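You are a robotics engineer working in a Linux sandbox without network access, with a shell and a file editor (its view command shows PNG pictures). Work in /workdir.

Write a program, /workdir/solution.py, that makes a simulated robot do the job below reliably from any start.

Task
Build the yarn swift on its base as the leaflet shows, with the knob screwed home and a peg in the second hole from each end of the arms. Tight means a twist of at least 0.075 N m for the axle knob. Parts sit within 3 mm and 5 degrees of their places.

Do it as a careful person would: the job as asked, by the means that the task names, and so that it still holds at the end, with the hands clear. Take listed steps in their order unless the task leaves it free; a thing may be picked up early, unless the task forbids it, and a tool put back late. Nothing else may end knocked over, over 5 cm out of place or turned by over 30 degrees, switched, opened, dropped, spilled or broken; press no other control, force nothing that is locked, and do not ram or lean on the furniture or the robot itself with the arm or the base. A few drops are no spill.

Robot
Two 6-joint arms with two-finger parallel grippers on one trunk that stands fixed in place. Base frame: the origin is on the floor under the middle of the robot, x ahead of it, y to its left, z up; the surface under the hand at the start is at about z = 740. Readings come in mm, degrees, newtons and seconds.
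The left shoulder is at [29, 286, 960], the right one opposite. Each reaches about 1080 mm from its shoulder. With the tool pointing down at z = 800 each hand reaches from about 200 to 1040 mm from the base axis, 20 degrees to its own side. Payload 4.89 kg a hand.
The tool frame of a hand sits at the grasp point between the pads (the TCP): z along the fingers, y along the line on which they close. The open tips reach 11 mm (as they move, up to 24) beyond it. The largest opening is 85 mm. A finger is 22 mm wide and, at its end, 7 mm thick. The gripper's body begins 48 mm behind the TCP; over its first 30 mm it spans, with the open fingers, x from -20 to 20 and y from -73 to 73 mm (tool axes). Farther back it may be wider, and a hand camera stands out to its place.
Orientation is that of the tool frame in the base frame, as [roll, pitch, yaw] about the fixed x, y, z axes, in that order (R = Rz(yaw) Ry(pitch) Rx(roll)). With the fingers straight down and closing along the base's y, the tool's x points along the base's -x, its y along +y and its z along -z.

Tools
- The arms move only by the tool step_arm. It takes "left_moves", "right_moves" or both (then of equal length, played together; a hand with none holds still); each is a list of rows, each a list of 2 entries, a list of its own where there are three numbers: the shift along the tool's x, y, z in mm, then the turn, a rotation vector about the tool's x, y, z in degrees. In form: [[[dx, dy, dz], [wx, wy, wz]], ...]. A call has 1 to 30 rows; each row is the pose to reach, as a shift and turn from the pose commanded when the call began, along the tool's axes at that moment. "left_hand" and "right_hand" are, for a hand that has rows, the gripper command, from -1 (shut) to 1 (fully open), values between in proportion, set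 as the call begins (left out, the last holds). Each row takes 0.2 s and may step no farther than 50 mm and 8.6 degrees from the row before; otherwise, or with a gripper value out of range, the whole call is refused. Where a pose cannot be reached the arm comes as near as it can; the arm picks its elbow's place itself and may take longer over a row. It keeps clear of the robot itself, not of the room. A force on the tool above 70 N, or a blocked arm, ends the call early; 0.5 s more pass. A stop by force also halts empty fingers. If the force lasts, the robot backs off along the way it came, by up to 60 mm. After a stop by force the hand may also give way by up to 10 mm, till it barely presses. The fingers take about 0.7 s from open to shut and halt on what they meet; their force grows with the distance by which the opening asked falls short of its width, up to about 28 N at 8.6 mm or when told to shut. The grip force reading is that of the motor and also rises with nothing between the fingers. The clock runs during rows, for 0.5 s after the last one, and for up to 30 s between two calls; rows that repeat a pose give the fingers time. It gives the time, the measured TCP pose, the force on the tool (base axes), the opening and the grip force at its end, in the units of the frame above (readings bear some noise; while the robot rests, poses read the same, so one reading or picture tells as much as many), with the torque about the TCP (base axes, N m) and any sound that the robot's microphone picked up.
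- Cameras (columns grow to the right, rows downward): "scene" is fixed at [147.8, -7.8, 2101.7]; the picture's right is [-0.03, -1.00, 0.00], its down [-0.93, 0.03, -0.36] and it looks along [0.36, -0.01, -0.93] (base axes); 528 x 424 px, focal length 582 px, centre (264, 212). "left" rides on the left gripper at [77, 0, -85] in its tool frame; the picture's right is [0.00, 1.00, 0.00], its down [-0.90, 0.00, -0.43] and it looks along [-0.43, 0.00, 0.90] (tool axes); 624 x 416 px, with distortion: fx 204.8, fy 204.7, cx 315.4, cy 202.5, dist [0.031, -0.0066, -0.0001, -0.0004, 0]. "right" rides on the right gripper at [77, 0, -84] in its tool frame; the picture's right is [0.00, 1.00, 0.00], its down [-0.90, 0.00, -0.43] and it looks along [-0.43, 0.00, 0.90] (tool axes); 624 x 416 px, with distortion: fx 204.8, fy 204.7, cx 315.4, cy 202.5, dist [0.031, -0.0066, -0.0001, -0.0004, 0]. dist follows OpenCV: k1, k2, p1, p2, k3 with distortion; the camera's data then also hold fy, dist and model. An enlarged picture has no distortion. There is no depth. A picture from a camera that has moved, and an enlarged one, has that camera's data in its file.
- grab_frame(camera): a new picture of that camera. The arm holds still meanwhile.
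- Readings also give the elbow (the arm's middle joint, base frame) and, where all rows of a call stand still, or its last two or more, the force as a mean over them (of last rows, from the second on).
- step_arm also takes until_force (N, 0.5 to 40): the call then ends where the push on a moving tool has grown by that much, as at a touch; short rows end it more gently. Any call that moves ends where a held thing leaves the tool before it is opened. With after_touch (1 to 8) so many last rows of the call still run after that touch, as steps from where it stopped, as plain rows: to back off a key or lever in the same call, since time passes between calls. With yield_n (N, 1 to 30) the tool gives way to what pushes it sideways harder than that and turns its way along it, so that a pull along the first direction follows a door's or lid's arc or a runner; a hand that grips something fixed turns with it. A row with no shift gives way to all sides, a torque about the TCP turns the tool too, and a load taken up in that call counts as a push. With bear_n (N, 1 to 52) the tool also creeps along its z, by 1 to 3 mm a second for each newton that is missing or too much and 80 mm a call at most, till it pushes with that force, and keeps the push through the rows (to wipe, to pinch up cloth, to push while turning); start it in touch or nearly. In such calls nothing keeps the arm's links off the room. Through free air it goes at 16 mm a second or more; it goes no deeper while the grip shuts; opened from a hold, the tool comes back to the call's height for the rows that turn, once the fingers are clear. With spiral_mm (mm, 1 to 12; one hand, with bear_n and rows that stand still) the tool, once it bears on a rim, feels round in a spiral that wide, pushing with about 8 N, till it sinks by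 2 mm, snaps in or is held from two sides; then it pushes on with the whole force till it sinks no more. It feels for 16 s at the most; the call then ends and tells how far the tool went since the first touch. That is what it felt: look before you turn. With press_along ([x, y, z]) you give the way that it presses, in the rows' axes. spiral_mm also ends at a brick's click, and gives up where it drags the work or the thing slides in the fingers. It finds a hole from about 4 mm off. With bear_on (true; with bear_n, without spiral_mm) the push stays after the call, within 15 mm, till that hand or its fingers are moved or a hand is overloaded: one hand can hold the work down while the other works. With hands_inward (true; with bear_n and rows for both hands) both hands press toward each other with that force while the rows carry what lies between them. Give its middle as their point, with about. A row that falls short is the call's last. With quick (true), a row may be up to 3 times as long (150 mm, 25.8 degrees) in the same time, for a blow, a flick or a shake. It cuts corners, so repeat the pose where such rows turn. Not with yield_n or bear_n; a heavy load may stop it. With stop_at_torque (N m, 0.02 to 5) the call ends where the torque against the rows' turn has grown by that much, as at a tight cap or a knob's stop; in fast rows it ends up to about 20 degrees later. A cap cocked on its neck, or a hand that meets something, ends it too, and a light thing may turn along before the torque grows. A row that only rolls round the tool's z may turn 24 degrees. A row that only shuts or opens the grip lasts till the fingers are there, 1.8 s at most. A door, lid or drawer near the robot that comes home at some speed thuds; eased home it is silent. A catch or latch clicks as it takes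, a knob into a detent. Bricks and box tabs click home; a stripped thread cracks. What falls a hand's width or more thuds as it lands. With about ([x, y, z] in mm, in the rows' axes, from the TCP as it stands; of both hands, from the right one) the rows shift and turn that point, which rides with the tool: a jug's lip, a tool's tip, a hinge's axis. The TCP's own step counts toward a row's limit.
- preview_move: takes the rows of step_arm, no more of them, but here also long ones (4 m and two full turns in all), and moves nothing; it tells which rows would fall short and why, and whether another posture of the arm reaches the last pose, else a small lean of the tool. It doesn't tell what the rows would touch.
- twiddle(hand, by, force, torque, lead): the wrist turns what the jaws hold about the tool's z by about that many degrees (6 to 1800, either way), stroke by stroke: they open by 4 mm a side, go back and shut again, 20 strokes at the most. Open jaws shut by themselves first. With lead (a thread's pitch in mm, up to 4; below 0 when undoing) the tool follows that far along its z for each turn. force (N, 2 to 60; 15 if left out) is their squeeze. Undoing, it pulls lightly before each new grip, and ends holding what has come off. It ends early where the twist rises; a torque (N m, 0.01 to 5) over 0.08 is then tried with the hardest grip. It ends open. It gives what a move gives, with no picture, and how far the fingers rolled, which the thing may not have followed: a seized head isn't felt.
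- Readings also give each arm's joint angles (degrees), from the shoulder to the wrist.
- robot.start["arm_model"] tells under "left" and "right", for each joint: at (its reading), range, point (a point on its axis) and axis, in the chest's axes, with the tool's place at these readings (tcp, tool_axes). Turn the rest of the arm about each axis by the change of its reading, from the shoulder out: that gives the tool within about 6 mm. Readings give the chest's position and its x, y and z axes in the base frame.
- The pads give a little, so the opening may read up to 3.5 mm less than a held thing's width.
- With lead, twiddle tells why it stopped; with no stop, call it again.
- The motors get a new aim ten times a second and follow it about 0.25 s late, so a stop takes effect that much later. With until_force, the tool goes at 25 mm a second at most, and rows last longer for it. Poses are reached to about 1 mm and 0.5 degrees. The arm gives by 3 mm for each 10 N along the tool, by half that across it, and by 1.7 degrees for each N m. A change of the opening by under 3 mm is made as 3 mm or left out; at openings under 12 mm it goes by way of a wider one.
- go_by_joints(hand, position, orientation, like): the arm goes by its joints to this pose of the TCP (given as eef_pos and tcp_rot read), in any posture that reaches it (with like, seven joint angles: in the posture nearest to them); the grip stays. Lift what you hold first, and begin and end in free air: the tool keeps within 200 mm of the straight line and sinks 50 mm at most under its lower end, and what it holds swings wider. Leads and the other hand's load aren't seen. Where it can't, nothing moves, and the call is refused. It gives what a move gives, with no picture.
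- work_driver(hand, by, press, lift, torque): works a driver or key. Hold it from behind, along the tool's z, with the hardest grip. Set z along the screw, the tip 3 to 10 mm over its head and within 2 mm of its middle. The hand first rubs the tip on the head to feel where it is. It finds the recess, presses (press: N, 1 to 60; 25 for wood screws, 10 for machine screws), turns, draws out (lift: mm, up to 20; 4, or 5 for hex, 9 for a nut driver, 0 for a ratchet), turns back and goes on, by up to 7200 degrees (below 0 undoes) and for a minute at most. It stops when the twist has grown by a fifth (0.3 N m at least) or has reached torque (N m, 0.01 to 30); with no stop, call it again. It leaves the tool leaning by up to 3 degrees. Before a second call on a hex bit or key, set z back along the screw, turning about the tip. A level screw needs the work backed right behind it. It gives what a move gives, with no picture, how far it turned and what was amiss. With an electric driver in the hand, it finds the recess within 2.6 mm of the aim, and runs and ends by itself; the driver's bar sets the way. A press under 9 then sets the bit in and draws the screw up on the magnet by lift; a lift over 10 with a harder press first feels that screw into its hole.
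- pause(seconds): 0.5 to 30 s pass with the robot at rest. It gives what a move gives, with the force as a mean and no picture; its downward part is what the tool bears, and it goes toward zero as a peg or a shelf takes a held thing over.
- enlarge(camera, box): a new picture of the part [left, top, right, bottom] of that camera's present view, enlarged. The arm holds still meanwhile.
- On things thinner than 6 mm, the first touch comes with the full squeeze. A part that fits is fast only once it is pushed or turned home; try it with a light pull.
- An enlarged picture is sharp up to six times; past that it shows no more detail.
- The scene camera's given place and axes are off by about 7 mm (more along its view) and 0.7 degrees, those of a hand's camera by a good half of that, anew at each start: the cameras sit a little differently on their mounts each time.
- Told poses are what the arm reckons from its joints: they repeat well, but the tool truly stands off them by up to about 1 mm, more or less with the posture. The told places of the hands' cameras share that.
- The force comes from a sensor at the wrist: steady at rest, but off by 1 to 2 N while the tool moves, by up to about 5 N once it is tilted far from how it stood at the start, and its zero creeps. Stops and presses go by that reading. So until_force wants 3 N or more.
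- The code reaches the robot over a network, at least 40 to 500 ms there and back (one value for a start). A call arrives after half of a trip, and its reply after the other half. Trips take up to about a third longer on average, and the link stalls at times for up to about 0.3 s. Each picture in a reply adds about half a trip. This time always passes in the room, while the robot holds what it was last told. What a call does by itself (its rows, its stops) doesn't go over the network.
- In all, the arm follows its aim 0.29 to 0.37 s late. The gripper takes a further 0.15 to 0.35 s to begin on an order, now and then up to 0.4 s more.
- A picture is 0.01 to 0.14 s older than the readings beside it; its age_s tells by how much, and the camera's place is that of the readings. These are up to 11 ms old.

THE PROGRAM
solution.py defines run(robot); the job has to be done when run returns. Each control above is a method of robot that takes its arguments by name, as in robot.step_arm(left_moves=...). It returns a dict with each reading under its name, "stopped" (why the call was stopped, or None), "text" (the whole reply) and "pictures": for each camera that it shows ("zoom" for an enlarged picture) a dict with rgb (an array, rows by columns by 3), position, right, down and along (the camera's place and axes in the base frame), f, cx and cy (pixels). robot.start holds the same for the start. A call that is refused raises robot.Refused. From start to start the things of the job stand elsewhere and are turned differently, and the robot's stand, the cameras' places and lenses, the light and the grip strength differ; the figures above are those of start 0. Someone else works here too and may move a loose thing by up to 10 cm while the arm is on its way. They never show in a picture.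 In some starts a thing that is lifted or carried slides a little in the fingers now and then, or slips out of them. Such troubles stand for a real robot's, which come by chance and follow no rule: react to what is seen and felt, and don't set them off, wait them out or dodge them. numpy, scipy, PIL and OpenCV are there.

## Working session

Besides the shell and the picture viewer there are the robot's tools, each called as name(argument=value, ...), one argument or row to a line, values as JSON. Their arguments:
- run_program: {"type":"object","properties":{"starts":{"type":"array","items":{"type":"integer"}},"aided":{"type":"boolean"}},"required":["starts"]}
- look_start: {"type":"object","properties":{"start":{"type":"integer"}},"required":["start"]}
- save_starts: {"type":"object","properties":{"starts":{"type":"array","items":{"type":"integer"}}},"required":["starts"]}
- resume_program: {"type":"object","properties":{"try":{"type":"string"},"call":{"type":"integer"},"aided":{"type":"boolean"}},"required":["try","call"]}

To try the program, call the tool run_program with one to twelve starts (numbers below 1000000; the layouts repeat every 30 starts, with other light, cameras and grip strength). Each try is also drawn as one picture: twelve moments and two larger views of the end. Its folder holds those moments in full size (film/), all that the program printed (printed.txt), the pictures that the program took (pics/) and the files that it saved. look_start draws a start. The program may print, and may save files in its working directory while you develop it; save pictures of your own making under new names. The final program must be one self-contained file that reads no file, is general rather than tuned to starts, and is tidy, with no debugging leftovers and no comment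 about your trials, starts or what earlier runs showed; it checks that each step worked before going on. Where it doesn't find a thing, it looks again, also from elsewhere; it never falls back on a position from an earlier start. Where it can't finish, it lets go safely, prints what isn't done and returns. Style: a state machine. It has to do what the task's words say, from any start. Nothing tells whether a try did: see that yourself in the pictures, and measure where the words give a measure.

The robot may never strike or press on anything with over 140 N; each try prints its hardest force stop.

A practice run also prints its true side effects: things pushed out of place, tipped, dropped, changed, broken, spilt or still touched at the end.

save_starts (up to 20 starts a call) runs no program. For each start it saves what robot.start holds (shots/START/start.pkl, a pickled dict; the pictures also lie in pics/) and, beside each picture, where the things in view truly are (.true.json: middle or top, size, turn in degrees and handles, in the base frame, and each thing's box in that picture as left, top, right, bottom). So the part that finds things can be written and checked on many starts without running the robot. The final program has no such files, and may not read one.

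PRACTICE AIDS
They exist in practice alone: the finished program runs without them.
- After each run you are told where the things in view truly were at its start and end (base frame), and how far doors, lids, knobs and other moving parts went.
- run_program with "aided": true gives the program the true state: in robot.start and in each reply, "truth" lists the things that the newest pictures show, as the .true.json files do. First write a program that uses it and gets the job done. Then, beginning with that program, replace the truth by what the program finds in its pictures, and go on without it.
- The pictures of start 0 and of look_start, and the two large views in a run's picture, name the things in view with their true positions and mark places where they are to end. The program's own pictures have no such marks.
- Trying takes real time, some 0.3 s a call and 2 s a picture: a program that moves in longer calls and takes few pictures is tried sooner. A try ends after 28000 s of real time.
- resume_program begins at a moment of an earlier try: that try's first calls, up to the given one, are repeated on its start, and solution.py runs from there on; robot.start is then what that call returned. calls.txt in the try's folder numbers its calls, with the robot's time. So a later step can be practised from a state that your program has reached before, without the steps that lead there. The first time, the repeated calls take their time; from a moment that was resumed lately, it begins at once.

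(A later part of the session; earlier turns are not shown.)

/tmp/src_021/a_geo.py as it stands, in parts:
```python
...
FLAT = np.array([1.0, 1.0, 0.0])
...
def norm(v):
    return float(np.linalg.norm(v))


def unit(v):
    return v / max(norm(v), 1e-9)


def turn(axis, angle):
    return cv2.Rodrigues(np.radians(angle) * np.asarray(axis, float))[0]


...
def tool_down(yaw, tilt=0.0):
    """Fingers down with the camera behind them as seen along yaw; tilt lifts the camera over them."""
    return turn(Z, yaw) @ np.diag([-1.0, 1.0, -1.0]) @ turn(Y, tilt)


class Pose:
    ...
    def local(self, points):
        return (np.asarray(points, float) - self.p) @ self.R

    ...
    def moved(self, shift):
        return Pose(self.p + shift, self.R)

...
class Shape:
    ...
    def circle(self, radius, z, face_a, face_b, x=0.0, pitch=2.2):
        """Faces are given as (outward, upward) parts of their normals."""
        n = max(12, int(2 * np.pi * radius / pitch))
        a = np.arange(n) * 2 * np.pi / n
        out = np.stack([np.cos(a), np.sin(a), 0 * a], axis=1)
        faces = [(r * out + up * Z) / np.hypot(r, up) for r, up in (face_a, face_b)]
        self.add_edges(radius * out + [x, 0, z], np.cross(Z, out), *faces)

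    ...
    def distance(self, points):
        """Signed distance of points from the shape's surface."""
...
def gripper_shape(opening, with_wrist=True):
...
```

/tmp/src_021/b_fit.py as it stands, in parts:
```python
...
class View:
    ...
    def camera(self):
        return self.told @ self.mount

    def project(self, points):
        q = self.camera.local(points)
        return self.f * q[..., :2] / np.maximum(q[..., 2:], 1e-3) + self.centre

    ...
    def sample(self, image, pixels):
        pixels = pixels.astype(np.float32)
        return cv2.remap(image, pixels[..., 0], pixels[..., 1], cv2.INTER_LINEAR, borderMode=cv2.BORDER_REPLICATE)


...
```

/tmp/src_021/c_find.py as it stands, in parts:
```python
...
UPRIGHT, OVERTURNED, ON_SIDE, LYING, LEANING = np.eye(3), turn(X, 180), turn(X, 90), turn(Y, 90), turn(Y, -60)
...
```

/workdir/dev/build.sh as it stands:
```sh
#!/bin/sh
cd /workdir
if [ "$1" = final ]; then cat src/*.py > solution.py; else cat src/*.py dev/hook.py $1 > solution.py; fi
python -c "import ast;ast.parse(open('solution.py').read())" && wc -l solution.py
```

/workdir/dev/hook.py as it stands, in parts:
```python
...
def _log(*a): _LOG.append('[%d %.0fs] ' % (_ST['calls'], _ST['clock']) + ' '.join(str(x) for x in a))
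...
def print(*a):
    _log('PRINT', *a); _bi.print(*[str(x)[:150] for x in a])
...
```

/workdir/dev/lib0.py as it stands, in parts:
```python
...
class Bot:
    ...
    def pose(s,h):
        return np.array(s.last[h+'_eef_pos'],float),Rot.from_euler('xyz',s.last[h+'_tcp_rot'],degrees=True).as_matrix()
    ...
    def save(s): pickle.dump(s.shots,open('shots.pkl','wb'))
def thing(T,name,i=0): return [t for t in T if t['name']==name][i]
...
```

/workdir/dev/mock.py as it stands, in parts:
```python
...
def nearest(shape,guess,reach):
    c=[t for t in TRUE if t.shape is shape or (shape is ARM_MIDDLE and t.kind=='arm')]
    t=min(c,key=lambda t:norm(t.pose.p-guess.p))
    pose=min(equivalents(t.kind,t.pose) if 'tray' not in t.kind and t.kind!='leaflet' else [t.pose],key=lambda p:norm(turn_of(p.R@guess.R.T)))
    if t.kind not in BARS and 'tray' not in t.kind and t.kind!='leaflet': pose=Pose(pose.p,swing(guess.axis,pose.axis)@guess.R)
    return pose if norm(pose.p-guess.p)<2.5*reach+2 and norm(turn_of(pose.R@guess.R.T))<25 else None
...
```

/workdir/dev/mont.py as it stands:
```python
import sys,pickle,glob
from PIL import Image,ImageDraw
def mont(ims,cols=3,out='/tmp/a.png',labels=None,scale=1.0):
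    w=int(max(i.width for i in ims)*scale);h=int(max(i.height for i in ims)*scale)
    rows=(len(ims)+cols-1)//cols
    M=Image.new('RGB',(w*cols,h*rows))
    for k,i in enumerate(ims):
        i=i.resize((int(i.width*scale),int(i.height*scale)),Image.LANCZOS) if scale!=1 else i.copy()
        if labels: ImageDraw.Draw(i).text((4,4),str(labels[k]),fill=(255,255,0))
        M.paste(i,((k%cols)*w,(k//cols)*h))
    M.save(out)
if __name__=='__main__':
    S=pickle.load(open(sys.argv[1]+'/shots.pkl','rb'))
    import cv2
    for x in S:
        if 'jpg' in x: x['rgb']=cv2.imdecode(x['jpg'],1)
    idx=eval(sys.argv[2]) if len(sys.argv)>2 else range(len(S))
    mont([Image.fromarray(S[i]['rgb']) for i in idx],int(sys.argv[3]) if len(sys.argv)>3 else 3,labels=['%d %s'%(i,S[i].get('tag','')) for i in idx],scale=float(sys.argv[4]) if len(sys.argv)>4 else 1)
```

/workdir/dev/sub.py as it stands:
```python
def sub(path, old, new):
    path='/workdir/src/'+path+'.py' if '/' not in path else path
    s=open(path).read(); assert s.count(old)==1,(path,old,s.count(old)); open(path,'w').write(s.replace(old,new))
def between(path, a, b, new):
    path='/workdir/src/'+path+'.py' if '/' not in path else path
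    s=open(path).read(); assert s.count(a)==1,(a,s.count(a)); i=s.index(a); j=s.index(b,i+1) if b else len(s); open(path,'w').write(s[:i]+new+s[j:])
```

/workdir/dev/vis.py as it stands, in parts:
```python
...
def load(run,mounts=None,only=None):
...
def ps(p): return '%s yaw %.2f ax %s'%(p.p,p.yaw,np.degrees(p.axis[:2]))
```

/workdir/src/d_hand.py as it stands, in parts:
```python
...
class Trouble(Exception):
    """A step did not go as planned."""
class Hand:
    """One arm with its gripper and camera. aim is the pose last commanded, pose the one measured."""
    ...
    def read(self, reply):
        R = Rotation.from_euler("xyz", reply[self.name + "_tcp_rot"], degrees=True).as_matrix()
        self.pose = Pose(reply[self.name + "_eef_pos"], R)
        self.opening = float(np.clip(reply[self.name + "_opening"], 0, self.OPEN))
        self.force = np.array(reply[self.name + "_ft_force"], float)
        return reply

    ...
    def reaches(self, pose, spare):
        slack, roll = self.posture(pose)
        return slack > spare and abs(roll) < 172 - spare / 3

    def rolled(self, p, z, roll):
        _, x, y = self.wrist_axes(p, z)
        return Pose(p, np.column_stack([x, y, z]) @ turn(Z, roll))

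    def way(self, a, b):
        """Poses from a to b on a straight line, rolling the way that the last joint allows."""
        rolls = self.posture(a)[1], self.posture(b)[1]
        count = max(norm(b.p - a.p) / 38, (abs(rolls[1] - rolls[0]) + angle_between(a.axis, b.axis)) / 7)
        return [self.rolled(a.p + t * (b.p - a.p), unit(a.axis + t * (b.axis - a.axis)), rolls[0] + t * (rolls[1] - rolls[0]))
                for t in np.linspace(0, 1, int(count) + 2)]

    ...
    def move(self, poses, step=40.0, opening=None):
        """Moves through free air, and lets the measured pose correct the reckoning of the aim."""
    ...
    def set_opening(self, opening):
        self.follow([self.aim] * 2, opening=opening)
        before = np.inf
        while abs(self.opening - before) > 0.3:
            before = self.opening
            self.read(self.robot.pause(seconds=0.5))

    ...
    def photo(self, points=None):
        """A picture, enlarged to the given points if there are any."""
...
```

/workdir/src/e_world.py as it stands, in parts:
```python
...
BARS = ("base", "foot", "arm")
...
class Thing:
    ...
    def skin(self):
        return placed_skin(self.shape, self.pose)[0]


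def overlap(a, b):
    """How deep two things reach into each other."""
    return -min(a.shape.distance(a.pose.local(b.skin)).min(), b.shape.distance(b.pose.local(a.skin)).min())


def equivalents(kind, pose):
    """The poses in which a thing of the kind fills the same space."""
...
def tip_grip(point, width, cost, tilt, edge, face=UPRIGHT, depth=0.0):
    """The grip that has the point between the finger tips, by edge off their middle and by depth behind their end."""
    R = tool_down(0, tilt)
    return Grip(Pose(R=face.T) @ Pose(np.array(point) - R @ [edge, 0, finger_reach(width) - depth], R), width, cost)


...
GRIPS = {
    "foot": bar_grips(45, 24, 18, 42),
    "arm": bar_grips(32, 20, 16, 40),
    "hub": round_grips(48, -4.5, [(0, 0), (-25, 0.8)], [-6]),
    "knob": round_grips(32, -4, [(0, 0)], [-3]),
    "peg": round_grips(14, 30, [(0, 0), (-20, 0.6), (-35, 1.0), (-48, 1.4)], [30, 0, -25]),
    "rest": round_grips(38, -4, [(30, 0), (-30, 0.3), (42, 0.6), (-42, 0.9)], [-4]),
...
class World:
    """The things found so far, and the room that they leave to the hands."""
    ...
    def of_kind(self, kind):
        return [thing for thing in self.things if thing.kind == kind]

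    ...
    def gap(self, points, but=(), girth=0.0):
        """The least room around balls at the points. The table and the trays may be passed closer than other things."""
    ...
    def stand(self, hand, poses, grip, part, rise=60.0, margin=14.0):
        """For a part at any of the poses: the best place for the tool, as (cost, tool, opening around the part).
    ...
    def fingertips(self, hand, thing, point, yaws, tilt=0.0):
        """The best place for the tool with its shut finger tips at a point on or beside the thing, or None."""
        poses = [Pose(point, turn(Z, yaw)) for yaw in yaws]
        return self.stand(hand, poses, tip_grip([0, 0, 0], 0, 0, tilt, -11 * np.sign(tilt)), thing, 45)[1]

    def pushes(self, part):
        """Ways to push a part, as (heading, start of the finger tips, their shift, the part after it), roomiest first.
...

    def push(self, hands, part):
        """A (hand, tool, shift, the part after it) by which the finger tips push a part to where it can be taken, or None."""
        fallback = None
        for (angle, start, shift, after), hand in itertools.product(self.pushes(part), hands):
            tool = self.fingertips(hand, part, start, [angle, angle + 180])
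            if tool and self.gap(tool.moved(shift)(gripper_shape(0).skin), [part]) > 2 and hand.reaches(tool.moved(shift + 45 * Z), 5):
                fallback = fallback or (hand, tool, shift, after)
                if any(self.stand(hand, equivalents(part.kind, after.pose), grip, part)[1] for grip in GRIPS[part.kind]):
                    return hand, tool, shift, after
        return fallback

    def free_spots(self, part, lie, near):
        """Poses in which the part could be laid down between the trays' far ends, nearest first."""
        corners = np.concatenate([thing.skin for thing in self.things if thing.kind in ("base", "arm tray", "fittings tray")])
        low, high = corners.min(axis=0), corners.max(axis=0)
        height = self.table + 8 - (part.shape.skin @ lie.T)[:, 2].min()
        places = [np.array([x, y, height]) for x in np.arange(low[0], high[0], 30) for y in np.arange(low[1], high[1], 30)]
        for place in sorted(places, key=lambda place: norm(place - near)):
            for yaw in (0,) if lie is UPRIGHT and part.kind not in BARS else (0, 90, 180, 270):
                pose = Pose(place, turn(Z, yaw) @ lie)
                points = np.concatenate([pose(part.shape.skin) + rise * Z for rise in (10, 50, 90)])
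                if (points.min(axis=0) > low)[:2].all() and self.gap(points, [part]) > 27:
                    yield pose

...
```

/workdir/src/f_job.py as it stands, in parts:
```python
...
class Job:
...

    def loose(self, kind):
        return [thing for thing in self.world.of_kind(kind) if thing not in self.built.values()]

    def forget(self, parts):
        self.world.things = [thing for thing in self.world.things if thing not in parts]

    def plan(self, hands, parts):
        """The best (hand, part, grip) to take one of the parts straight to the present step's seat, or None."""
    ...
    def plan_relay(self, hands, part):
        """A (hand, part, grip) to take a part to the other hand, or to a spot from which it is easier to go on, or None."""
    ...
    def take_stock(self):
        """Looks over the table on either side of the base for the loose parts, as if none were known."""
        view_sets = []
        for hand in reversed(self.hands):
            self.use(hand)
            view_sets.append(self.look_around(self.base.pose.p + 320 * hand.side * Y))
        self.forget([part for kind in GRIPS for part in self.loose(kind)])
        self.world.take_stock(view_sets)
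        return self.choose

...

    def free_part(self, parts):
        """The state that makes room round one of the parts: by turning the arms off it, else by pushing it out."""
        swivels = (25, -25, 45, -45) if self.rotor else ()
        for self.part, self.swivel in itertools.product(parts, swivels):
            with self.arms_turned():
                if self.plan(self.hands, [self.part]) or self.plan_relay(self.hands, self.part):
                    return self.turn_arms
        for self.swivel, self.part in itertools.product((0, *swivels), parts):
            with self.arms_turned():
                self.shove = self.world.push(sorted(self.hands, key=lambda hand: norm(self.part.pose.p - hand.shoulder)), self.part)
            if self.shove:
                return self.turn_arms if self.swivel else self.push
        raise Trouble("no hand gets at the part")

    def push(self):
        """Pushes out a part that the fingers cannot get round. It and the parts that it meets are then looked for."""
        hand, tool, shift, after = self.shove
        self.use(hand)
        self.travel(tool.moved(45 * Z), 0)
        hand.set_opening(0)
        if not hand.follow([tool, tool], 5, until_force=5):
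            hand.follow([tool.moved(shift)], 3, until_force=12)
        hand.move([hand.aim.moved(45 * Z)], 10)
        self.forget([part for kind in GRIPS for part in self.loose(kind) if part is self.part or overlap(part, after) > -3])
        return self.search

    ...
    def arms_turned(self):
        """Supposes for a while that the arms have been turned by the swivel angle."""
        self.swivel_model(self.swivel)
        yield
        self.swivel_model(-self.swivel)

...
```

```bash
cd /workdir; sed -n '24,200p' /tmp/mock/log_0_0.txt | cut -c1-200 | grep -v "^\[.*  \. " | sed -n '1,100p'
```

```text
[73 93s] == cross foot inspect left pic 27
[77 96s]   refit foot True s0.75 n200 [0.75, 0.75, 0.75, 0.75, 0.75, 0.75, 0.75, 0.75, 0.75, 0.75] [650.39 232.28 760.  ] y-2.6 ax[0. 0.] d [0. 0. 0.] 
[77 96s]   plan left foot [650.39 232.28 760.  ] y-2.6 ax[0. 0.] grip 0
[77 96s] == cross foot grasp left pic 29
[79 98s]   refit foot True s0.75 n200  [650.39 232.28 760.  ] y-2.6 ax[0. 0.] d [0. 0. 0.] 
[84 104s]   hold s0.75/0.75 [42.   -0.   15.57] d [ 0. -0. -0.] [ 0. -0. -0.] alt [ 0. -0. -0.] [ 0. -0. -0.] 
[84 104s] == cross foot align left pic 31
[88 108s]   refit base True s0.75 n200  [652. -50. 752.] y-90.0 ax[0. 0.] d [0. 0. 0.] 
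[90 109s]   hold s0.75/0.75 [42.   -0.   15.57] d [0. 0. 0.] [-0. -0. -0.] alt [0. 0. 0.] [-0. -0. -0.] 
[91 110s]   settle x1 goal [694.   -50.   863.56] miss [ 0. -0. -0.] [ 0. -0.  0.] slack/roll [123.62 -26.77]
[91 110s] == cross foot insert left pic 34
[92 116s] == cross foot release left pic 34
[95 119s] == cross foot check left pic 34
[99 122s]   refit foot True s0.75 n200 [0.75, 0.75] [652. -50. 752.] y-0.0 ax[-0. -0.] d [-0. -0.  0.] 
[99 122s] == hub choose left pic 36
[100 126s] == hub inspect right pic 36
[104 130s]   refit hub True s0.75 n200 [0.75, 0.75, 0.75, 0.75, 0.75, 0.75, 0.75, 0.75, 0.75, 0.75] [ 502. -303.  765.] y-44.0 ax[0. 0.] d [0. 0. 0.] 
[104 130s]   plan right hub [ 502. -303.  765.] y-44.0 ax[0. 0.] grip 0
[104 130s] == hub grasp right pic 38
[106 133s]   refit hub True s0.75 n200  [ 502. -303.  765.] y-44.0 ax[0. 0.] d [0. 0. 0.] 
[111 140s]   hold s0.75/0.75 [ 0.    0.   16.57] d [0. 0. 0.] [-0. -0. -0.] alt [0. 0. 0.] [ 0. -0. -0.] 
[111 140s] == hub align right pic 40
[115 144s]   refit base True s0.75 n200  [652. -50. 752.] y-90.0 ax[0. 0.] d [0. 0. 0.] 
[117 145s]   hold s0.75/0.75 [ 0.    0.   16.57] d [-0.  0.  0.] [-0. -0.  0.] alt [-0.  0.  0.] [ 0. -0. -0.] 
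[118 146s]   settle x1 goal [652.   -50.   870.07] miss [-0.  0.  0.] [ 0. -0.  0.] slack/roll [212.56   6.94]
[118 146s] == hub insert right pic 43
[119 151s] == hub release right pic 43
[122 154s] == hub check right pic 43
[126 157s]   refit hub True s0.75 n200 [0.75, 0.75] [652.  -50.  781.5] y-90.0 ax[0. 0.] d [0. 0. 0.] 
[126 157s] == lower arm choose right pic 45
[127 161s] == lower arm inspect left pic 45
[131 165s]   refit arm True s0.75 n200 [0.75, 0.75, 0.1, 0.1, 0.75, 0.1, 0.75, 0.75, 0.1, 0.75, 0.1, 0.75, 0.75, 0.1, 0.75, 0.1, 0.75, 0.75, 0.1, 0.1, 0.75, 0.1, 0.75, 0.75, 0.1, 0.1, 0.75, 0.1] [647.
[131 165s]   plan left arm [647. 288. 758.] y5.0 ax[0. 0.] grip 0
[131 165s] == lower arm grasp left pic 47
[133 168s]   refit arm True s0.75 n200  [647. 288. 758.] y5.0 ax[0. 0.] d [0. 0. 0.] 
[138 174s]   hold s0.75/0.75 [40.    0.   17.18] d [-0.  0. -0.] [-0. -0.  0.] alt [-0.  0. -0.] [-0. -0.  0.] 
[138 174s] == lower arm align left pic 49
[142 178s]   refit base True s0.75 n200  [652. -50. 752.] y-90.0 ax[0. 0.] d [0. 0. 0.] 
[144 180s]   hold s0.75/0.75 [40.    0.   17.18] d [-0.  0.  0.] [ 0. -0. -0.] alt [-0.  0.  0.] [ 0. -0. -0.] 
[145 181s]   settle x1 goal [680.28 -78.28 863.17] miss [-0.   -0.01 -0.  ] [-0.  0.  0.] slack/roll [117.33  15.92]
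[145 181s] == lower arm insert left pic 52
[146 184s] == lower arm release left pic 52
[149 187s] == lower arm check left pic 52
[153 190s]   refit arm True s0.75 n200 [0.75, 0.75, 0.1, 0.1, 0.75, 0.1] [652. -50. 809.] y-45.0 ax[-0.  0.] d [-0. -0.  0.] 
[153 190s] == upper arm choose left pic 54
[153 190s] == upper arm inspect left pic 54
[157 194s]   refit arm True s0.75 n200 [0.75, 0.75, 0.1, 0.1, 0.75, 0.1, 0.75, 0.75, 0.1, 0.75, 0.1, 0.75, 0.75, 0.1, 0.75, 0.1, 0.75, 0.75, 0.1, 0.1, 0.75, 0.1, 0.75, 0.75, 0.1, 0.1, 0.75, 0.1] [641.
[157 194s]   plan left arm [641. 351. 758.] y5.0 ax[ 0. -0.]v grip 18
[157 194s] == upper arm grasp left pic 56
[159 196s]   refit arm True s0.75 n200  [641. 351. 758.] y5.0 ax[ 0. -0.]v d [0. 0. 0.] 
[164 202s]   hold s0.75/0.75 [40.    0.   17.18] d [ 0.  0. -0.] [ 0.  0. -0.] alt [ 0.  0. -0.] [ 0.  0. -0.] 
[164 202s] == upper arm align left pic 58
[168 207s]   refit base True s0.75 n200  [652. -50. 752.] y-90.0 ax[0. 0.] d [0. 0. 0.] 
[168 207s]   refit arm True s0.75 n200  [652. -50. 809.] y-45.0 ax[-0.  0.] d [0. 0. 0.] 
[170 209s]   hold s0.75/0.75 [40.    0.   17.18] d [-0.  0.  0.] [ 0. -0. -0.] alt [-0.  0.  0.] [ 0. -0. -0.] 
[171 210s]   settle x1 goal [680.29 -21.71 863.17] miss [ 0.  0. -0.] [-0. -0.  0.] slack/roll [151.2  -70.32]
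[171 210s] == upper arm insert left pic 61
[172 212s] == upper arm release left pic 61
[175 216s] == upper arm check left pic 61
[179 219s]   refit arm False s0.10 n200 [0.1, 0.1, 0.1, 0.1, 0.1, 0.1] [652. -50. 809.] y45.0 ax[ 0. -0.]v d [0. 0. 0.] 
[179 219s] PRINT upper arm: the part is not seen in its place
[179 219s] == upper arm recover left pic 63
[180 221s] == upper arm remeasure left pic 63
[184 226s]   refit base True s0.75 n200 [0.75, 0.75, 0.75, 0.75, 0.75, 0.75, 0.75, 0.75] [652. -50. 752.] y-90.0 ax[0. 0.] d [0. 0. 0.] 
[184 226s]   refit base True s0.75 n200  [652. -50. 752.] y-90.0 ax[0. 0.] d [0. 0. 0.] 
[184 226s]   refit arm True s0.75 n200 [0.75, 0.1, 0.75, 0.75, 0.75, 0.75, 0.75, 0.75, 0.75] [652. -50. 809.] y-45.0 ax[-0.  0.] d [0. 0. 0.] 
[184 226s]   refit arm True s0.75 n200  [652. -50. 809.] y-45.0 ax[-0.  0.] d [0. 0. 0.] 
[184 226s] == upper arm choose left pic 65
[185 231s] == upper arm inspect right pic 65
[189 236s]   refit arm False s0.10 n200 [0.1, 0.1, 0.1, 0.1, 0.1, 0.1, 0.1, 0.1, 0.1, 0.1, 0.1, 0.1, 0.1, 0.1, 0.1, 0.1, 0.1, 0.1, 0.1, 0.1, 0.1, 0.1, 0.1, 0.1, 0.1, 0.1] [652. -50. 809.] y45.0 ax[ 0.
[189 236s] == upper arm search right pic 67
[193 240s]   suspects arm  TRUTH []
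[197 243s]   suspects arm  TRUTH []
[201 247s]   suspects arm  TRUTH []
[205 251s]   suspects arm  TRUTH []
[210 258s]   suspects arm  TRUTH []
[215 265s]   suspects arm  TRUTH []
[220 271s]   suspects arm  TRUTH []
[225 278s]   suspects arm  TRUTH []
[230 285s]   suspects arm  TRUTH []
[235 291s]   suspects arm  TRUTH []
[240 297s]   suspects arm  TRUTH []
[240 297s] == upper arm take_stock left pic 89
[250 310s]   stock knob [ 522. -423.  758.] y0.0 ax[0. 0.]; peg [ 732. -300.  807.] y-88.0 ax[0. 0.]; peg [ 734. -346.  807.] y-88.0 ax[0. 0.]; peg [ 736. -392.  807.] y-88.0 ax[0. 0.]; peg [ 738. -43
[250 310s] == upper arm choose left pic 93
[250 310s] == upper arm search left pic 93
[255 319s]   suspects arm  TRUTH []
[259 322s]   suspects arm  TRUTH []
[263 325s]   suspects arm  TRUTH []
[267 330s]   suspects arm  TRUTH []
[272 337s]   suspects arm  TRUTH []
[277 343s]   suspects arm  TRUTH []
[282 350s]   suspects arm  TRUTH []
[287 357s]   suspects arm  TRUTH []
[292 363s]   suspects arm  TRUTH []
[297 370s]   suspects arm  TRUTH []
[302 376s]   suspects arm  TRUTH []
[302 376s] == upper arm take_stock left pic 115
[312 389s]   stock knob [ 522. -423.  758.] y0.0 ax[0. 0.]; peg [ 732. -300.  807.] y-88.0 ax[0. 0.]; peg [ 734. -346.  807.] y-88.0 ax[0. 0.]; peg [ 736. -392.  807.] y-88.0 ax[0. 0.]; peg [ 738. -43
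[312 389s] == upper arm choose left pic 119
```

```bash
cd /workdir; python - <<'E'
exec(open('dev/sub.py').read())
sub('dev/mock.py',"t=min(c,key=lambda t:norm(t.pose.p-guess.p))","t=min(c,key=lambda t:norm(t.pose.p-guess.p)-3*abs(t.pose.R[:,0]@guess.R[:,0]))")
E
dev/build.sh dev/x_drop.py; (STEPS='{}' PUT='[t for t in TRUE if t.kind=="foot"][0].pose=Pose([676,244,760],turn(Z,8))' python dev/mock.py 0 0 &  STEPS='{k:1 for k in range(13)}' FLIP=3 python dev/mock.py 3 1; wait) | grep -v dropped; grep "COLLISION" /tmp/mock/log_3_1.txt; dev/build.sh
```

```text
1878 solution.py
The yarn swift is built.
0 0 cpu 91 collisions 0 unreachable 0 set_down 0 turn 1 hand_over 0 push 1
peg 4: no hand gets at the part
peg 4: no hand gets at the part
peg 4: no hand gets at the part
peg 4: no hand gets at the part
peg 4: no hand gets at the part
peg 4: no hand gets at the part
peg 4: no hand gets at the part
Not done: peg 4, yarn rest 1, yarn rest 2, yarn rest 3, yarn rest 4
3 1 cpu 263 collisions 1 unreachable 0 set_down 3 turn 1 hand_over 5 push 0
[279 378s]   COLLISION hand_over arm -6
1851 solution.py
```

```bash
cd /workdir; cat > dev/scene.py <<'E'
# exec after vis.py: world(layout) from truth, plan picture
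import json
_N = {'cross foot':'foot','swift hub':'hub','swift arm':'arm','skein peg':'peg','yarn rest':'rest','axle knob':'knob','swift base':'base','arm board':'arm tray','fittings board':'fittings tray'}
def world(start):
    S=pickle.load(open('/workdir/shots/%d/start.pkl'%start,'rb')); T={}
    for f in glob.glob('/workdir/shots/%d/pics/*.true.json'%start):
        d=json.load(open(f))
        for t in (d if isinstance(d,list) else d['things']):
            if t['name'] in _N: T[t['name'],tuple(t['centre'])]=t
    W=World()
    for (n,c),t in T.items():
        k=_N[n]; p=np.array(c,float); yaw=t['yaw']
        if k=='base': p[2]=752
        if 'tray' in k: p[2]=748; yaw+=90
        if k=='knob': p[2]=758
        W.things.append(Thing(k,Pose(p,turn(Z,yaw))))
    class R: start=S
    return W,R,[Hand(R,'left'),Hand(R,'right')]
def draw(W,extra=(),c=(650,-200),name='/tmp/a.png',k=1.6):
    im=np.full((900,900,3),255,np.uint8)
    for pts,col in [(t.skin[t.skin[:,2]>748.5] if 'tray' in t.kind else t.skin,(90,90,90)) for t in W.things]+[(e,(255,0,0)) for e in extra]:
        for p in pts: cv2.circle(im,(int(450-k*(p[1]-c[1])),int(450-k*(p[0]-c[0]))),1,col,-1)
    Image.fromarray(im).save(name)
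E
cat > /tmp/t.py <<'E'
exec(open('dev/vis.py').read()); exec(open('dev/scene.py').read())
W,R,H=world(3)
W.things=[t for t in W.things if t.kind not in('peg','hub','knob','arm','foot')]
peg=Thing('peg',Pose([682.66,-352.66,755.3],turn(Z,77)@LYING)); W.things.append(peg)
ex=[]
for a,s,sh,after in W.pushes(peg):
    tool=W.fingertips(H[1],peg,s,[a,a+180]); print(a,s,sh,ps(after.pose),W.gap(after.skin+5*Z,[peg]),tool and tool.p); ex.append(Pose(s+24*Z,tool_down(a))(gripper_shape(0).skin[gripper_shape(0).skin[:,2]>5]))
draw(W,ex,(650,-350),k=2.5)
E
python /tmp/t.py
```

```text
257.0 [ 691.24 -287.32  752.3 ] [-37.42 -19.07   0.  ] [ 668.75 -377.16  755.3 ] yaw 103.59 ax [-13.46  55.69] -4.499708965187807 None
77.0 [ 673.41 -420.92  752.3 ] [37.42 19.07  0.  ] [ 696.57 -328.16  755.3 ] yaw 102.14 ax [-12.05  56.01] -39.45247584249864 [ 673.41 -420.92  776.18]
77.0 [ 661.05 -418.07  752.3 ] [-25.28  33.54   0.  ] [ 680.9  -324.55  755.3 ] yaw 51.86 ax [35.38 45.06] -39.45247584249864 [ 661.05 -418.07  776.18]
257.0 [ 703.59 -290.17  752.3 ] [ 25.28 -33.54   0.  ] [ 684.42 -380.77  755.3 ] yaw 50.41 ax [36.51 44.15] -39.45247584249864 None
```

View /tmp/a.png

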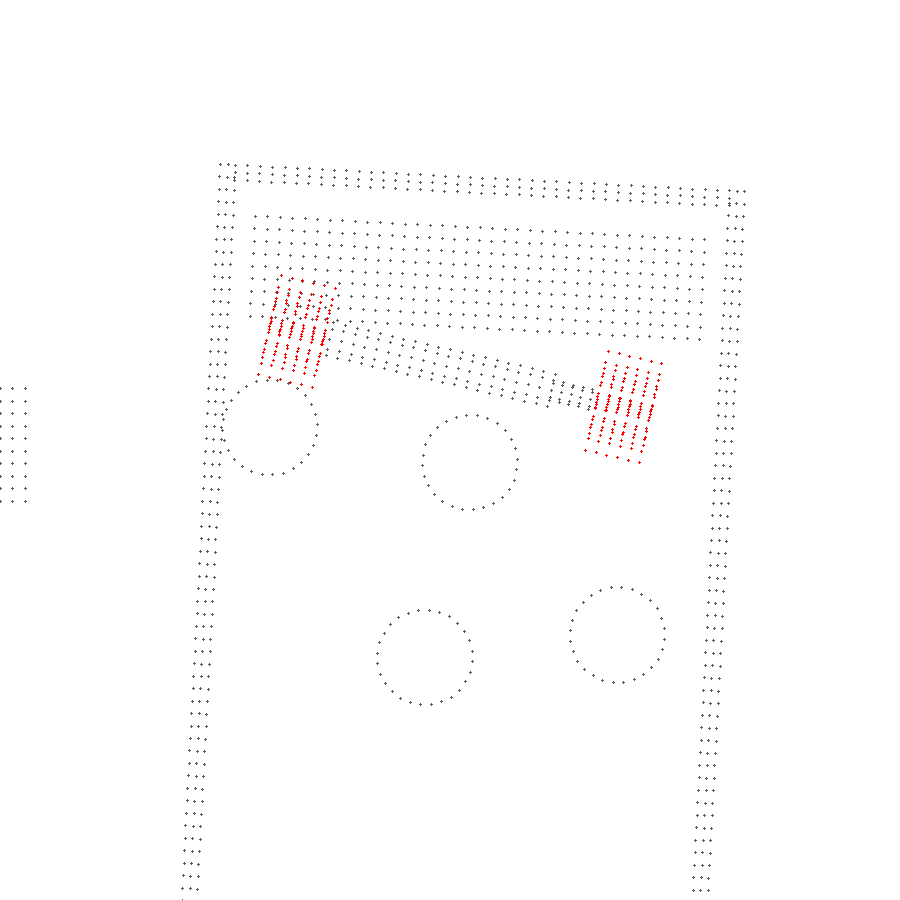

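```bash
cd /workdir; cat > /tmp/e.py <<'E'
exec(open('dev/sub.py').read())
sub('e_world','''(-48, 1.4)], [30, 0, -25]),''','''(-48, 1.4)], [30, 0, -15, 15, -32, 45])
    + [tip_grip([0, 0, -50], 8, 6, tilt, 0, depth=4.5) for tilt in (-90, 90)],''')
between('e_world','    def push(self, hands','    def free_spots','''    def push(self, hands, part, loose):
        """A (hand, tool, shift, the part after it) by which the finger tips push a part to where it can be taken, or None.
        Other loose parts may be pushed along."""
        fallback = None
        for (angle, start, shift, after), hand in itertools.product(self.pushes(part), hands):
            tool = self.fingertips(hand, part, start, [angle, angle + 180])
            if tool and self.gap(tool.moved(shift)(gripper_shape(0).skin), loose) > 2 and hand.reaches(tool.moved(shift + 45 * Z), 5):
                fallback = fallback or (hand, tool, shift, after)
                if any(self.stand(hand, equivalents(part.kind, after.pose), grip, part)[1] for grip in GRIPS[part.kind]):
                    return hand, tool, shift, after
        return fallback

''')
between('f_job','    def free_part(self','    def push(self','''    def free_part(self, parts):
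        """The state that makes room round one of the parts: it turns the arms off it, or pushes it or a neighbour away."""
        swivels = (25, -25, 45, -45) if self.rotor else ()
        for self.part, self.swivel in itertools.product(parts, swivels):
            with self.arms_turned():
                if self.plan(self.hands, [self.part]) or self.plan_relay(self.hands, self.part):
                    return self.turn_arms
        neighbours = [other for other in self.neighbours(parts[0]) if other not in parts and other.pose.p[2] < self.world.table + 35]
        for self.part, self.swivel in itertools.product(parts + neighbours, (0, *swivels)):
            hands = sorted(self.hands, key=lambda hand: norm(self.part.pose.p - hand.shoulder))
            with self.arms_turned():
                self.shove = self.world.push(hands, self.part, self.loose(*GRIPS))
            if self.shove:
                return self.turn_arms if self.swivel else self.push
        raise Trouble("no hand gets at the part")

''')
sub('f_job','''        self.forget([part for kind in GRIPS for part in self.loose(kind) if part is self.part or overlap(part, after) > -3])''','''        self.forget([self.part, *self.neighbours(after)])''')
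sub('f_job','''self.forget([part for kind in GRIPS for part in self.loose(kind)])''','''self.forget(self.loose(*GRIPS))''')
between('f_job','    def loose(self','    def forget(self','''    def loose(self, *kinds):
        return [thing for thing in self.world.things if thing.kind in kinds and thing not in self.built.values()]

    def neighbours(self, part):
        """The loose parts within a finger's reach of a part, nearest first."""
        return sorted((other for other in self.loose(*GRIPS) if overlap(part, other) > -22), key=lambda other: -overlap(part, other))

''')
E
python /tmp/e.py; cat > dev/t_cover.py <<'E'
# coverage of grips and pushes for random placements on the trays
exec(open('dev/vis.py').read()); exec(open('dev/scene.py').read())
kind=sys.argv[1]; N=int(sys.argv[2]); rng=np.random.default_rng(int(sys.argv[3]) if len(sys.argv)>3 else 0); C=collections.Counter(); t0=time.time()
order=['foot','hub','arm','knob','peg','rest']
for n in range(N):
    L=rng.choice([0,1,2,3,4,5,6,7,8,9,10,11]); W,R,H=world(L)
    W.things=[t for t in W.things if t.kind not in order[:order.index(kind)]]
    part=W.of_kind(kind)[rng.integers(len(W.of_kind(kind)))]; p0=part.pose
    if kind=='peg': W.things=[t for t in W.things if t.kind!='peg' or t is part]
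    while True:
        Rm=turn(Z,rng.uniform(0,360) if kind not in BARS else p0.yaw+rng.normal(0,6))@(LYING if kind=='peg' else UPRIGHT)
        p=p0.p*FLAT+rng.normal(0,45,3)*FLAT; pose=Pose(p+(748.3-(part.shape.skin@Rm.T)[:,2].min())*Z,Rm); pts=pose(part.shape.skin)
        tray=W.of_kind('arm tray' if kind in BARS else 'fittings tray')[0]
        if tray.shape.distance(tray.pose.local([p+744*Z]))[0]<0 and min(x.shape.distance(x.pose.local(pts)).min() for x in W.things if x is not part)>0: break
    part.pose=pose; loose=[t for t in W.things if t.kind in GRIPS]
    can=lambda:any(W.stand(h,equivalents(kind,part.pose),g,part)[1] for h in H for g in GRIPS[kind])
    if can(): r='grip'
    else:
        s=W.push(H,part,loose)
        if s:
            part.pose=s[3].pose; r='push>grip' if can() else 'push>?'; part.pose=pose
        else:
            nb=[o for o in loose if o is not part and overlap(part,o)>-22 and o.pose.p[2]<775]
            r='neighbour' if any(W.push(H,o,loose) for o in nb) else 'NONE'
    C[r]+=1
    if r in('NONE','neighbour','push>?'): draw(W,[part.skin],part.pose.p,'/tmp/cov_%s_%d_%s.png'%(kind,n,r[:2]),1.5)
print(kind,dict(C),'%.0fs'%(time.time()-t0))
E
rm -f /tmp/cov_*; (python dev/t_cover.py peg 60; python dev/t_cover.py knob 60) & (python dev/t_cover.py foot 40; python dev/t_cover.py hub 60; python dev/t_cover.py rest 60;python dev/t_cover.py arm 30); wait
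```

```text
foot {'grip': 30, 'push>grip': 10} 17s
hub {'grip': 60} 3s
rest {'grip': 60} 2s
arm {'grip': 27, 'NONE': 3} 10s
peg {'grip': 32, 'neighbour': 21, 'push>?': 3, 'push>grip': 2, 'NONE': 2} 99s
knob {'grip': 60} 10s
```

```bash
cd /workdir; cat > /tmp/x.py <<'E'
def _custom(job):
    L,Rr=job.hands
    _ST['state']='probe'
    L.move(L.way(L.aim,Pose([600,120,930],tool_down(90))),opening=24)
    z=unit(np.array([0,1,-0.1])); 
    for roll in range(-150,151,10):
        p=Rr.rolled(np.array([600,-60,900.]),z,roll)
        if p.R[2,0]>0.98 or p.R[2,0]<-0.98: _log(roll,p.R[:,0])
    R=np.column_stack([[0,0,1.],[1,0,0],[0,1,0]])@turn(Y,25.5)
    eye=np.array([600,-40,925.]); goal=Pose(eye-R@Rr.eye.p,R)
    Rr.move(Rr.way(Rr.aim,goal),opening=85)
    for op in (24,0,54):
        L.set_opening(op)
        v=Rr.photo(L.pose(np.array([[0,-50,-40],[0,50,30.]])))
        _log(op,L.opening,L.pose.p.tolist(),L.pose.R.tolist())
    _pk.dump((L.pose.p,L.pose.R),open('L.pkl','wb'))
E
dev/build.sh /tmp/x.py
```

```text
1875 solution.py
```

run_program(
  starts=[0],
  aided=true,
)

```text
start 0: the program ran to its end; ended at 16 s after 3 calls; force stops 0; side effects: sw peg is still touched; picture: runs/022_start0/film.png
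truly, at the start (base frame, mm): cross foot middle [612.0, 218.0, 760.0], turned 5.0 degrees; swift hub middle [502.0, -303.0, 765.0], turned -44.0 degrees; swift arm middle [647.0, 288.0, 758.0], turned 5.0 degrees; swift arm middle [641.0, 351.0, 758.0], turned 5.0 degrees; skein peg middle [732.0, -300.0, 807.0], turned -88.0 degrees; yarn rest middle [604.0, -315.0, 755.0], turned 96.0 degrees; skein peg middle [734.0, -346.0, 807.0], turned -88.0 degrees; yarn rest middle [594.0, -415.0, 755.0], turned -88.0 degrees; skein peg middle [736.0, -392.0, 807.0], turned -88.0 degrees; yarn rest middle [659.0, -332.0, 755.0], turned -88.0 degrees; skein peg middle [738.0, -438.0, 807.0], turned -88.0 degrees; yarn rest middle [662.0, -412.0, 755.0], turned -88.0 degrees; axle knob middle [522.0, -423.0, 758.0], turned -88.0 degrees; fittings board middle [620.0, -374.0, 754.0], turned -88.0 degrees; arm board middle [647.0, 283.0, 746.0], turned -85.0 degrees; swift base middle [652.0, -50.0, 786.0], turned -90.0 degrees
truly, at the end (base frame, mm): cross foot middle [612.0, 218.0, 760.0], turned 5.0 degrees; swift hub middle [512.0, -310.0, 765.0], turned -41.0 degrees; swift arm middle [647.0, 288.0, 758.0], turned 5.0 degrees; swift arm middle [641.0, 351.0, 758.0], turned 5.0 degrees; skein peg middle [737.0, -300.0, 807.0], turned -87.0 degrees; yarn rest middle [611.0, -317.0, 755.0], turned 97.0 degrees; skein peg middle [740.0, -346.0, 807.0], turned -84.0 degrees; skein peg middle [746.0, -389.0, 807.0], turned -95.0 degrees; yarn rest middle [666.0, -333.0, 755.0], turned -87.0 degrees; skein peg middle [745.0, -438.0, 807.0], turned -97.0 degrees; yarn rest middle [670.0, -413.0, 755.0], turned -87.0 degrees; swift base middle [652.0, -50.0, 786.0],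 turned -90.0 degrees; arm board middle [647.0, 283.0, 746.0], turned -85.0 degrees; swift leaflet middle [943.0, -118.0, 873.0], turned -87.0 degrees; fittings board middle [627.0, -375.0, 754.0], turned -87.0 degrees
Traceback (most recent call last):
  File "solution.py", line 1854, in run
    if '_custom' in globals(): _custom(job)
                               ~~~~~~~^^^^^
  File "solution.py", line 1870, in _custom
    Rr.move(Rr.way(Rr.aim,goal),opening=85)
    ~~~~~~~^^^^^^^^^^^^^^^^^^^^^^^^^^^^^^^^
  File "solution.py", line 698, in move
    raise Trouble(f"the {self.name} hand was stopped: {stopped}")
<run_path>.Trouble: the right hand was stopped: stopped in row 14 (right hand): the arm was blocked (forearm on something outside); the commanded pose is now the measured one
```

```bash
cd /workdir; sed -i 's/\[600,120,930\]/[600,120,1130]/; s/\[600,-40,925.\]/[600,-20,1125.]/' /tmp/x.py; dev/build.sh /tmp/x.py
```

```text
1875 solution.py
```

run_program(
  starts=[0],
  aided=true,
)

```text
start 0: the program ran to its end; ended at 27 s after 12 calls; force stops 0; side effects: none; picture: runs/023_start0/film.png
truly, at the start (base frame, mm): cross foot middle [612.0, 218.0, 760.0], turned 5.0 degrees; swift hub middle [502.0, -303.0, 765.0], turned -44.0 degrees; swift arm middle [647.0, 288.0, 758.0], turned 5.0 degrees; swift arm middle [641.0, 351.0, 758.0], turned 5.0 degrees; skein peg middle [732.0, -300.0, 807.0], turned -88.0 degrees; yarn rest middle [604.0, -315.0, 755.0], turned 96.0 degrees; skein peg middle [734.0, -346.0, 807.0], turned -88.0 degrees; yarn rest middle [594.0, -415.0, 755.0], turned -88.0 degrees; skein peg middle [736.0, -392.0, 807.0], turned -88.0 degrees; yarn rest middle [659.0, -332.0, 755.0], turned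 -88.0 degrees; skein peg middle [738.0, -438.0, 807.0], turned -88.0 degrees; yarn rest middle [662.0, -412.0, 755.0], turned -88.0 degrees; axle knob middle [522.0, -423.0, 758.0], turned -88.0 degrees; fittings board middle [620.0, -374.0, 754.0], turned -88.0 degrees; arm board middle [647.0, 283.0, 746.0], turned -85.0 degrees; swift base middle [652.0, -50.0, 786.0], turned -90.0 degrees
truly, at the end (base frame, mm): cross foot middle [612.0, 218.0, 760.0], turned 5.0 degrees; swift hub middle [502.0, -303.0, 765.0], turned -44.0 degrees; swift arm middle [647.0, 288.0, 758.0], turned 5.0 degrees; swift arm middle [641.0, 351.0, 758.0], turned 5.0 degrees; skein peg middle [732.0, -300.0, 807.0], turned -88.0 degrees; yarn rest middle [604.0, -315.0, 755.0], turned 96.0 degrees; skein peg middle [734.0, -346.0, 807.0], turned -88.0 degrees; skein peg middle [736.0, -392.0, 807.0], turned -88.0 degrees; yarn rest middle [659.0, -332.0, 755.0], turned -88.0 degrees; skein peg middle [738.0, -438.0, 807.0], turned -88.0 degrees; yarn rest middle [662.0, -412.0, 755.0], turned -88.0 degrees; axle knob middle [522.0, -423.0, 758.0], turned -88.0 degrees; swift base middle [652.0, -50.0, 786.0], turned -90.0 degrees; arm board middle [647.0, 283.0, 746.0], turned -85.0 degrees; swift leaflet middle [943.0, -118.0, 873.0], turned -87.0 degrees
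```

```bash
cd /workdir; cat > /tmp/t.py <<'E'
exec(open('dev/vis.py').read())
V,_=load('023_start0')
L=Pose(*pickle.load(open('runs/023_start0/L.pkl','rb')))
ims=[]
for v,op in zip(V,(24,0,54)):
    # rectify on the plane of the near side face of the fingers (tool x = +-11)
    sx=np.sign(L.local(v.camera.p)[0]); ys,zs=np.meshgrid(np.arange(-60,60,0.15),np.arange(-55,35,0.15))
    px=v.project(L(np.stack([0*ys+11*sx,ys,zs],-1)))
    im=np.clip(v.sample(v.rgb,px)*2.0,0,255).astype(np.uint8).copy()
    for lo,hi in gripper_shape(op,False).boxes:
        cv2.rectangle(im,(int((lo[1]+60)/.15),int((lo[2]+55)/.15)),(int((hi[1]+60)/.15),int((hi[2]+55)/.15)),(255,0,0),1)
    ims.append(im)
Image.fromarray(np.vstack([np.hstack(ims[:2]),np.hstack([ims[2],ims[2]*0])])).save('/tmp/a.png')
E
python /tmp/t.py; tail -5 runs/023_start0/log.txt | cut -c1-100
```

```text
[1 5s] 80 [0.1  0.1  0.99]
[6 19s] 24 24.5 [600.1, 119.3, 1130.2] [[1.2704393065983074e-16, -0.9999939076577903, 0.003490651415
[9 22s] 0 0.0 [600.1, 119.3, 1130.2] [[1.2704393065983074e-16, -0.9999939076577903, 0.00349065141522
[12 26s] 54 54.2 [600.1, 119.3, 1130.2] [[1.2704393065983074e-16, -0.9999939076577903, 0.00349065141
[12 26s] real 17 s cpu 0 s pics 3
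```

View /tmp/a.png

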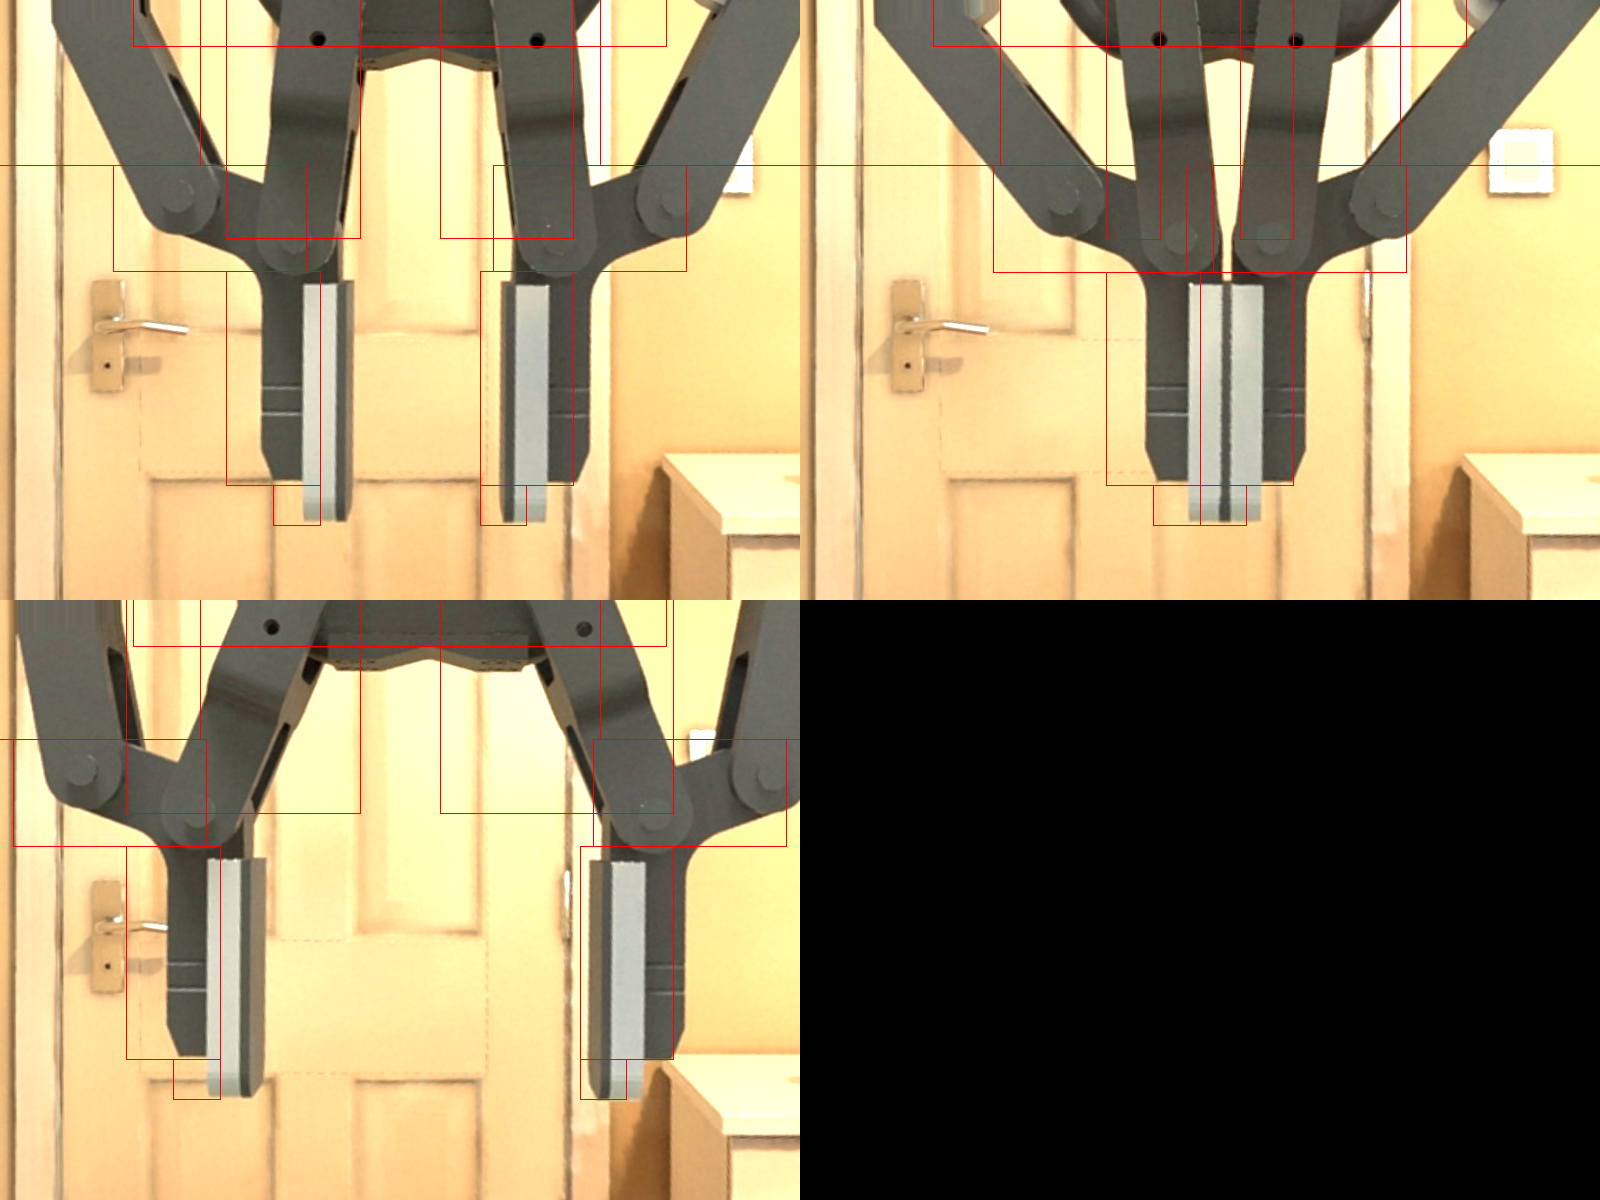

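```bash
cd /workdir; python - <<'E'
import glob
from PIL import Image, ImageDraw
fs=sorted(glob.glob('/tmp/cov_peg*'))[:20]+sorted(glob.glob('/tmp/cov_arm*'))[:0]
W=Image.new('RGB',(5*300,4*300),'white')
for i,f in enumerate(fs):
    im=Image.open(f).crop((300,300,600,600)); ImageDraw.Draw(im).text((3,3),f[9:],fill='blue'); W.paste(im,(i%5*300,i//5*300))
W.save('/tmp/a.png')
E
```

```text
(no output)
```

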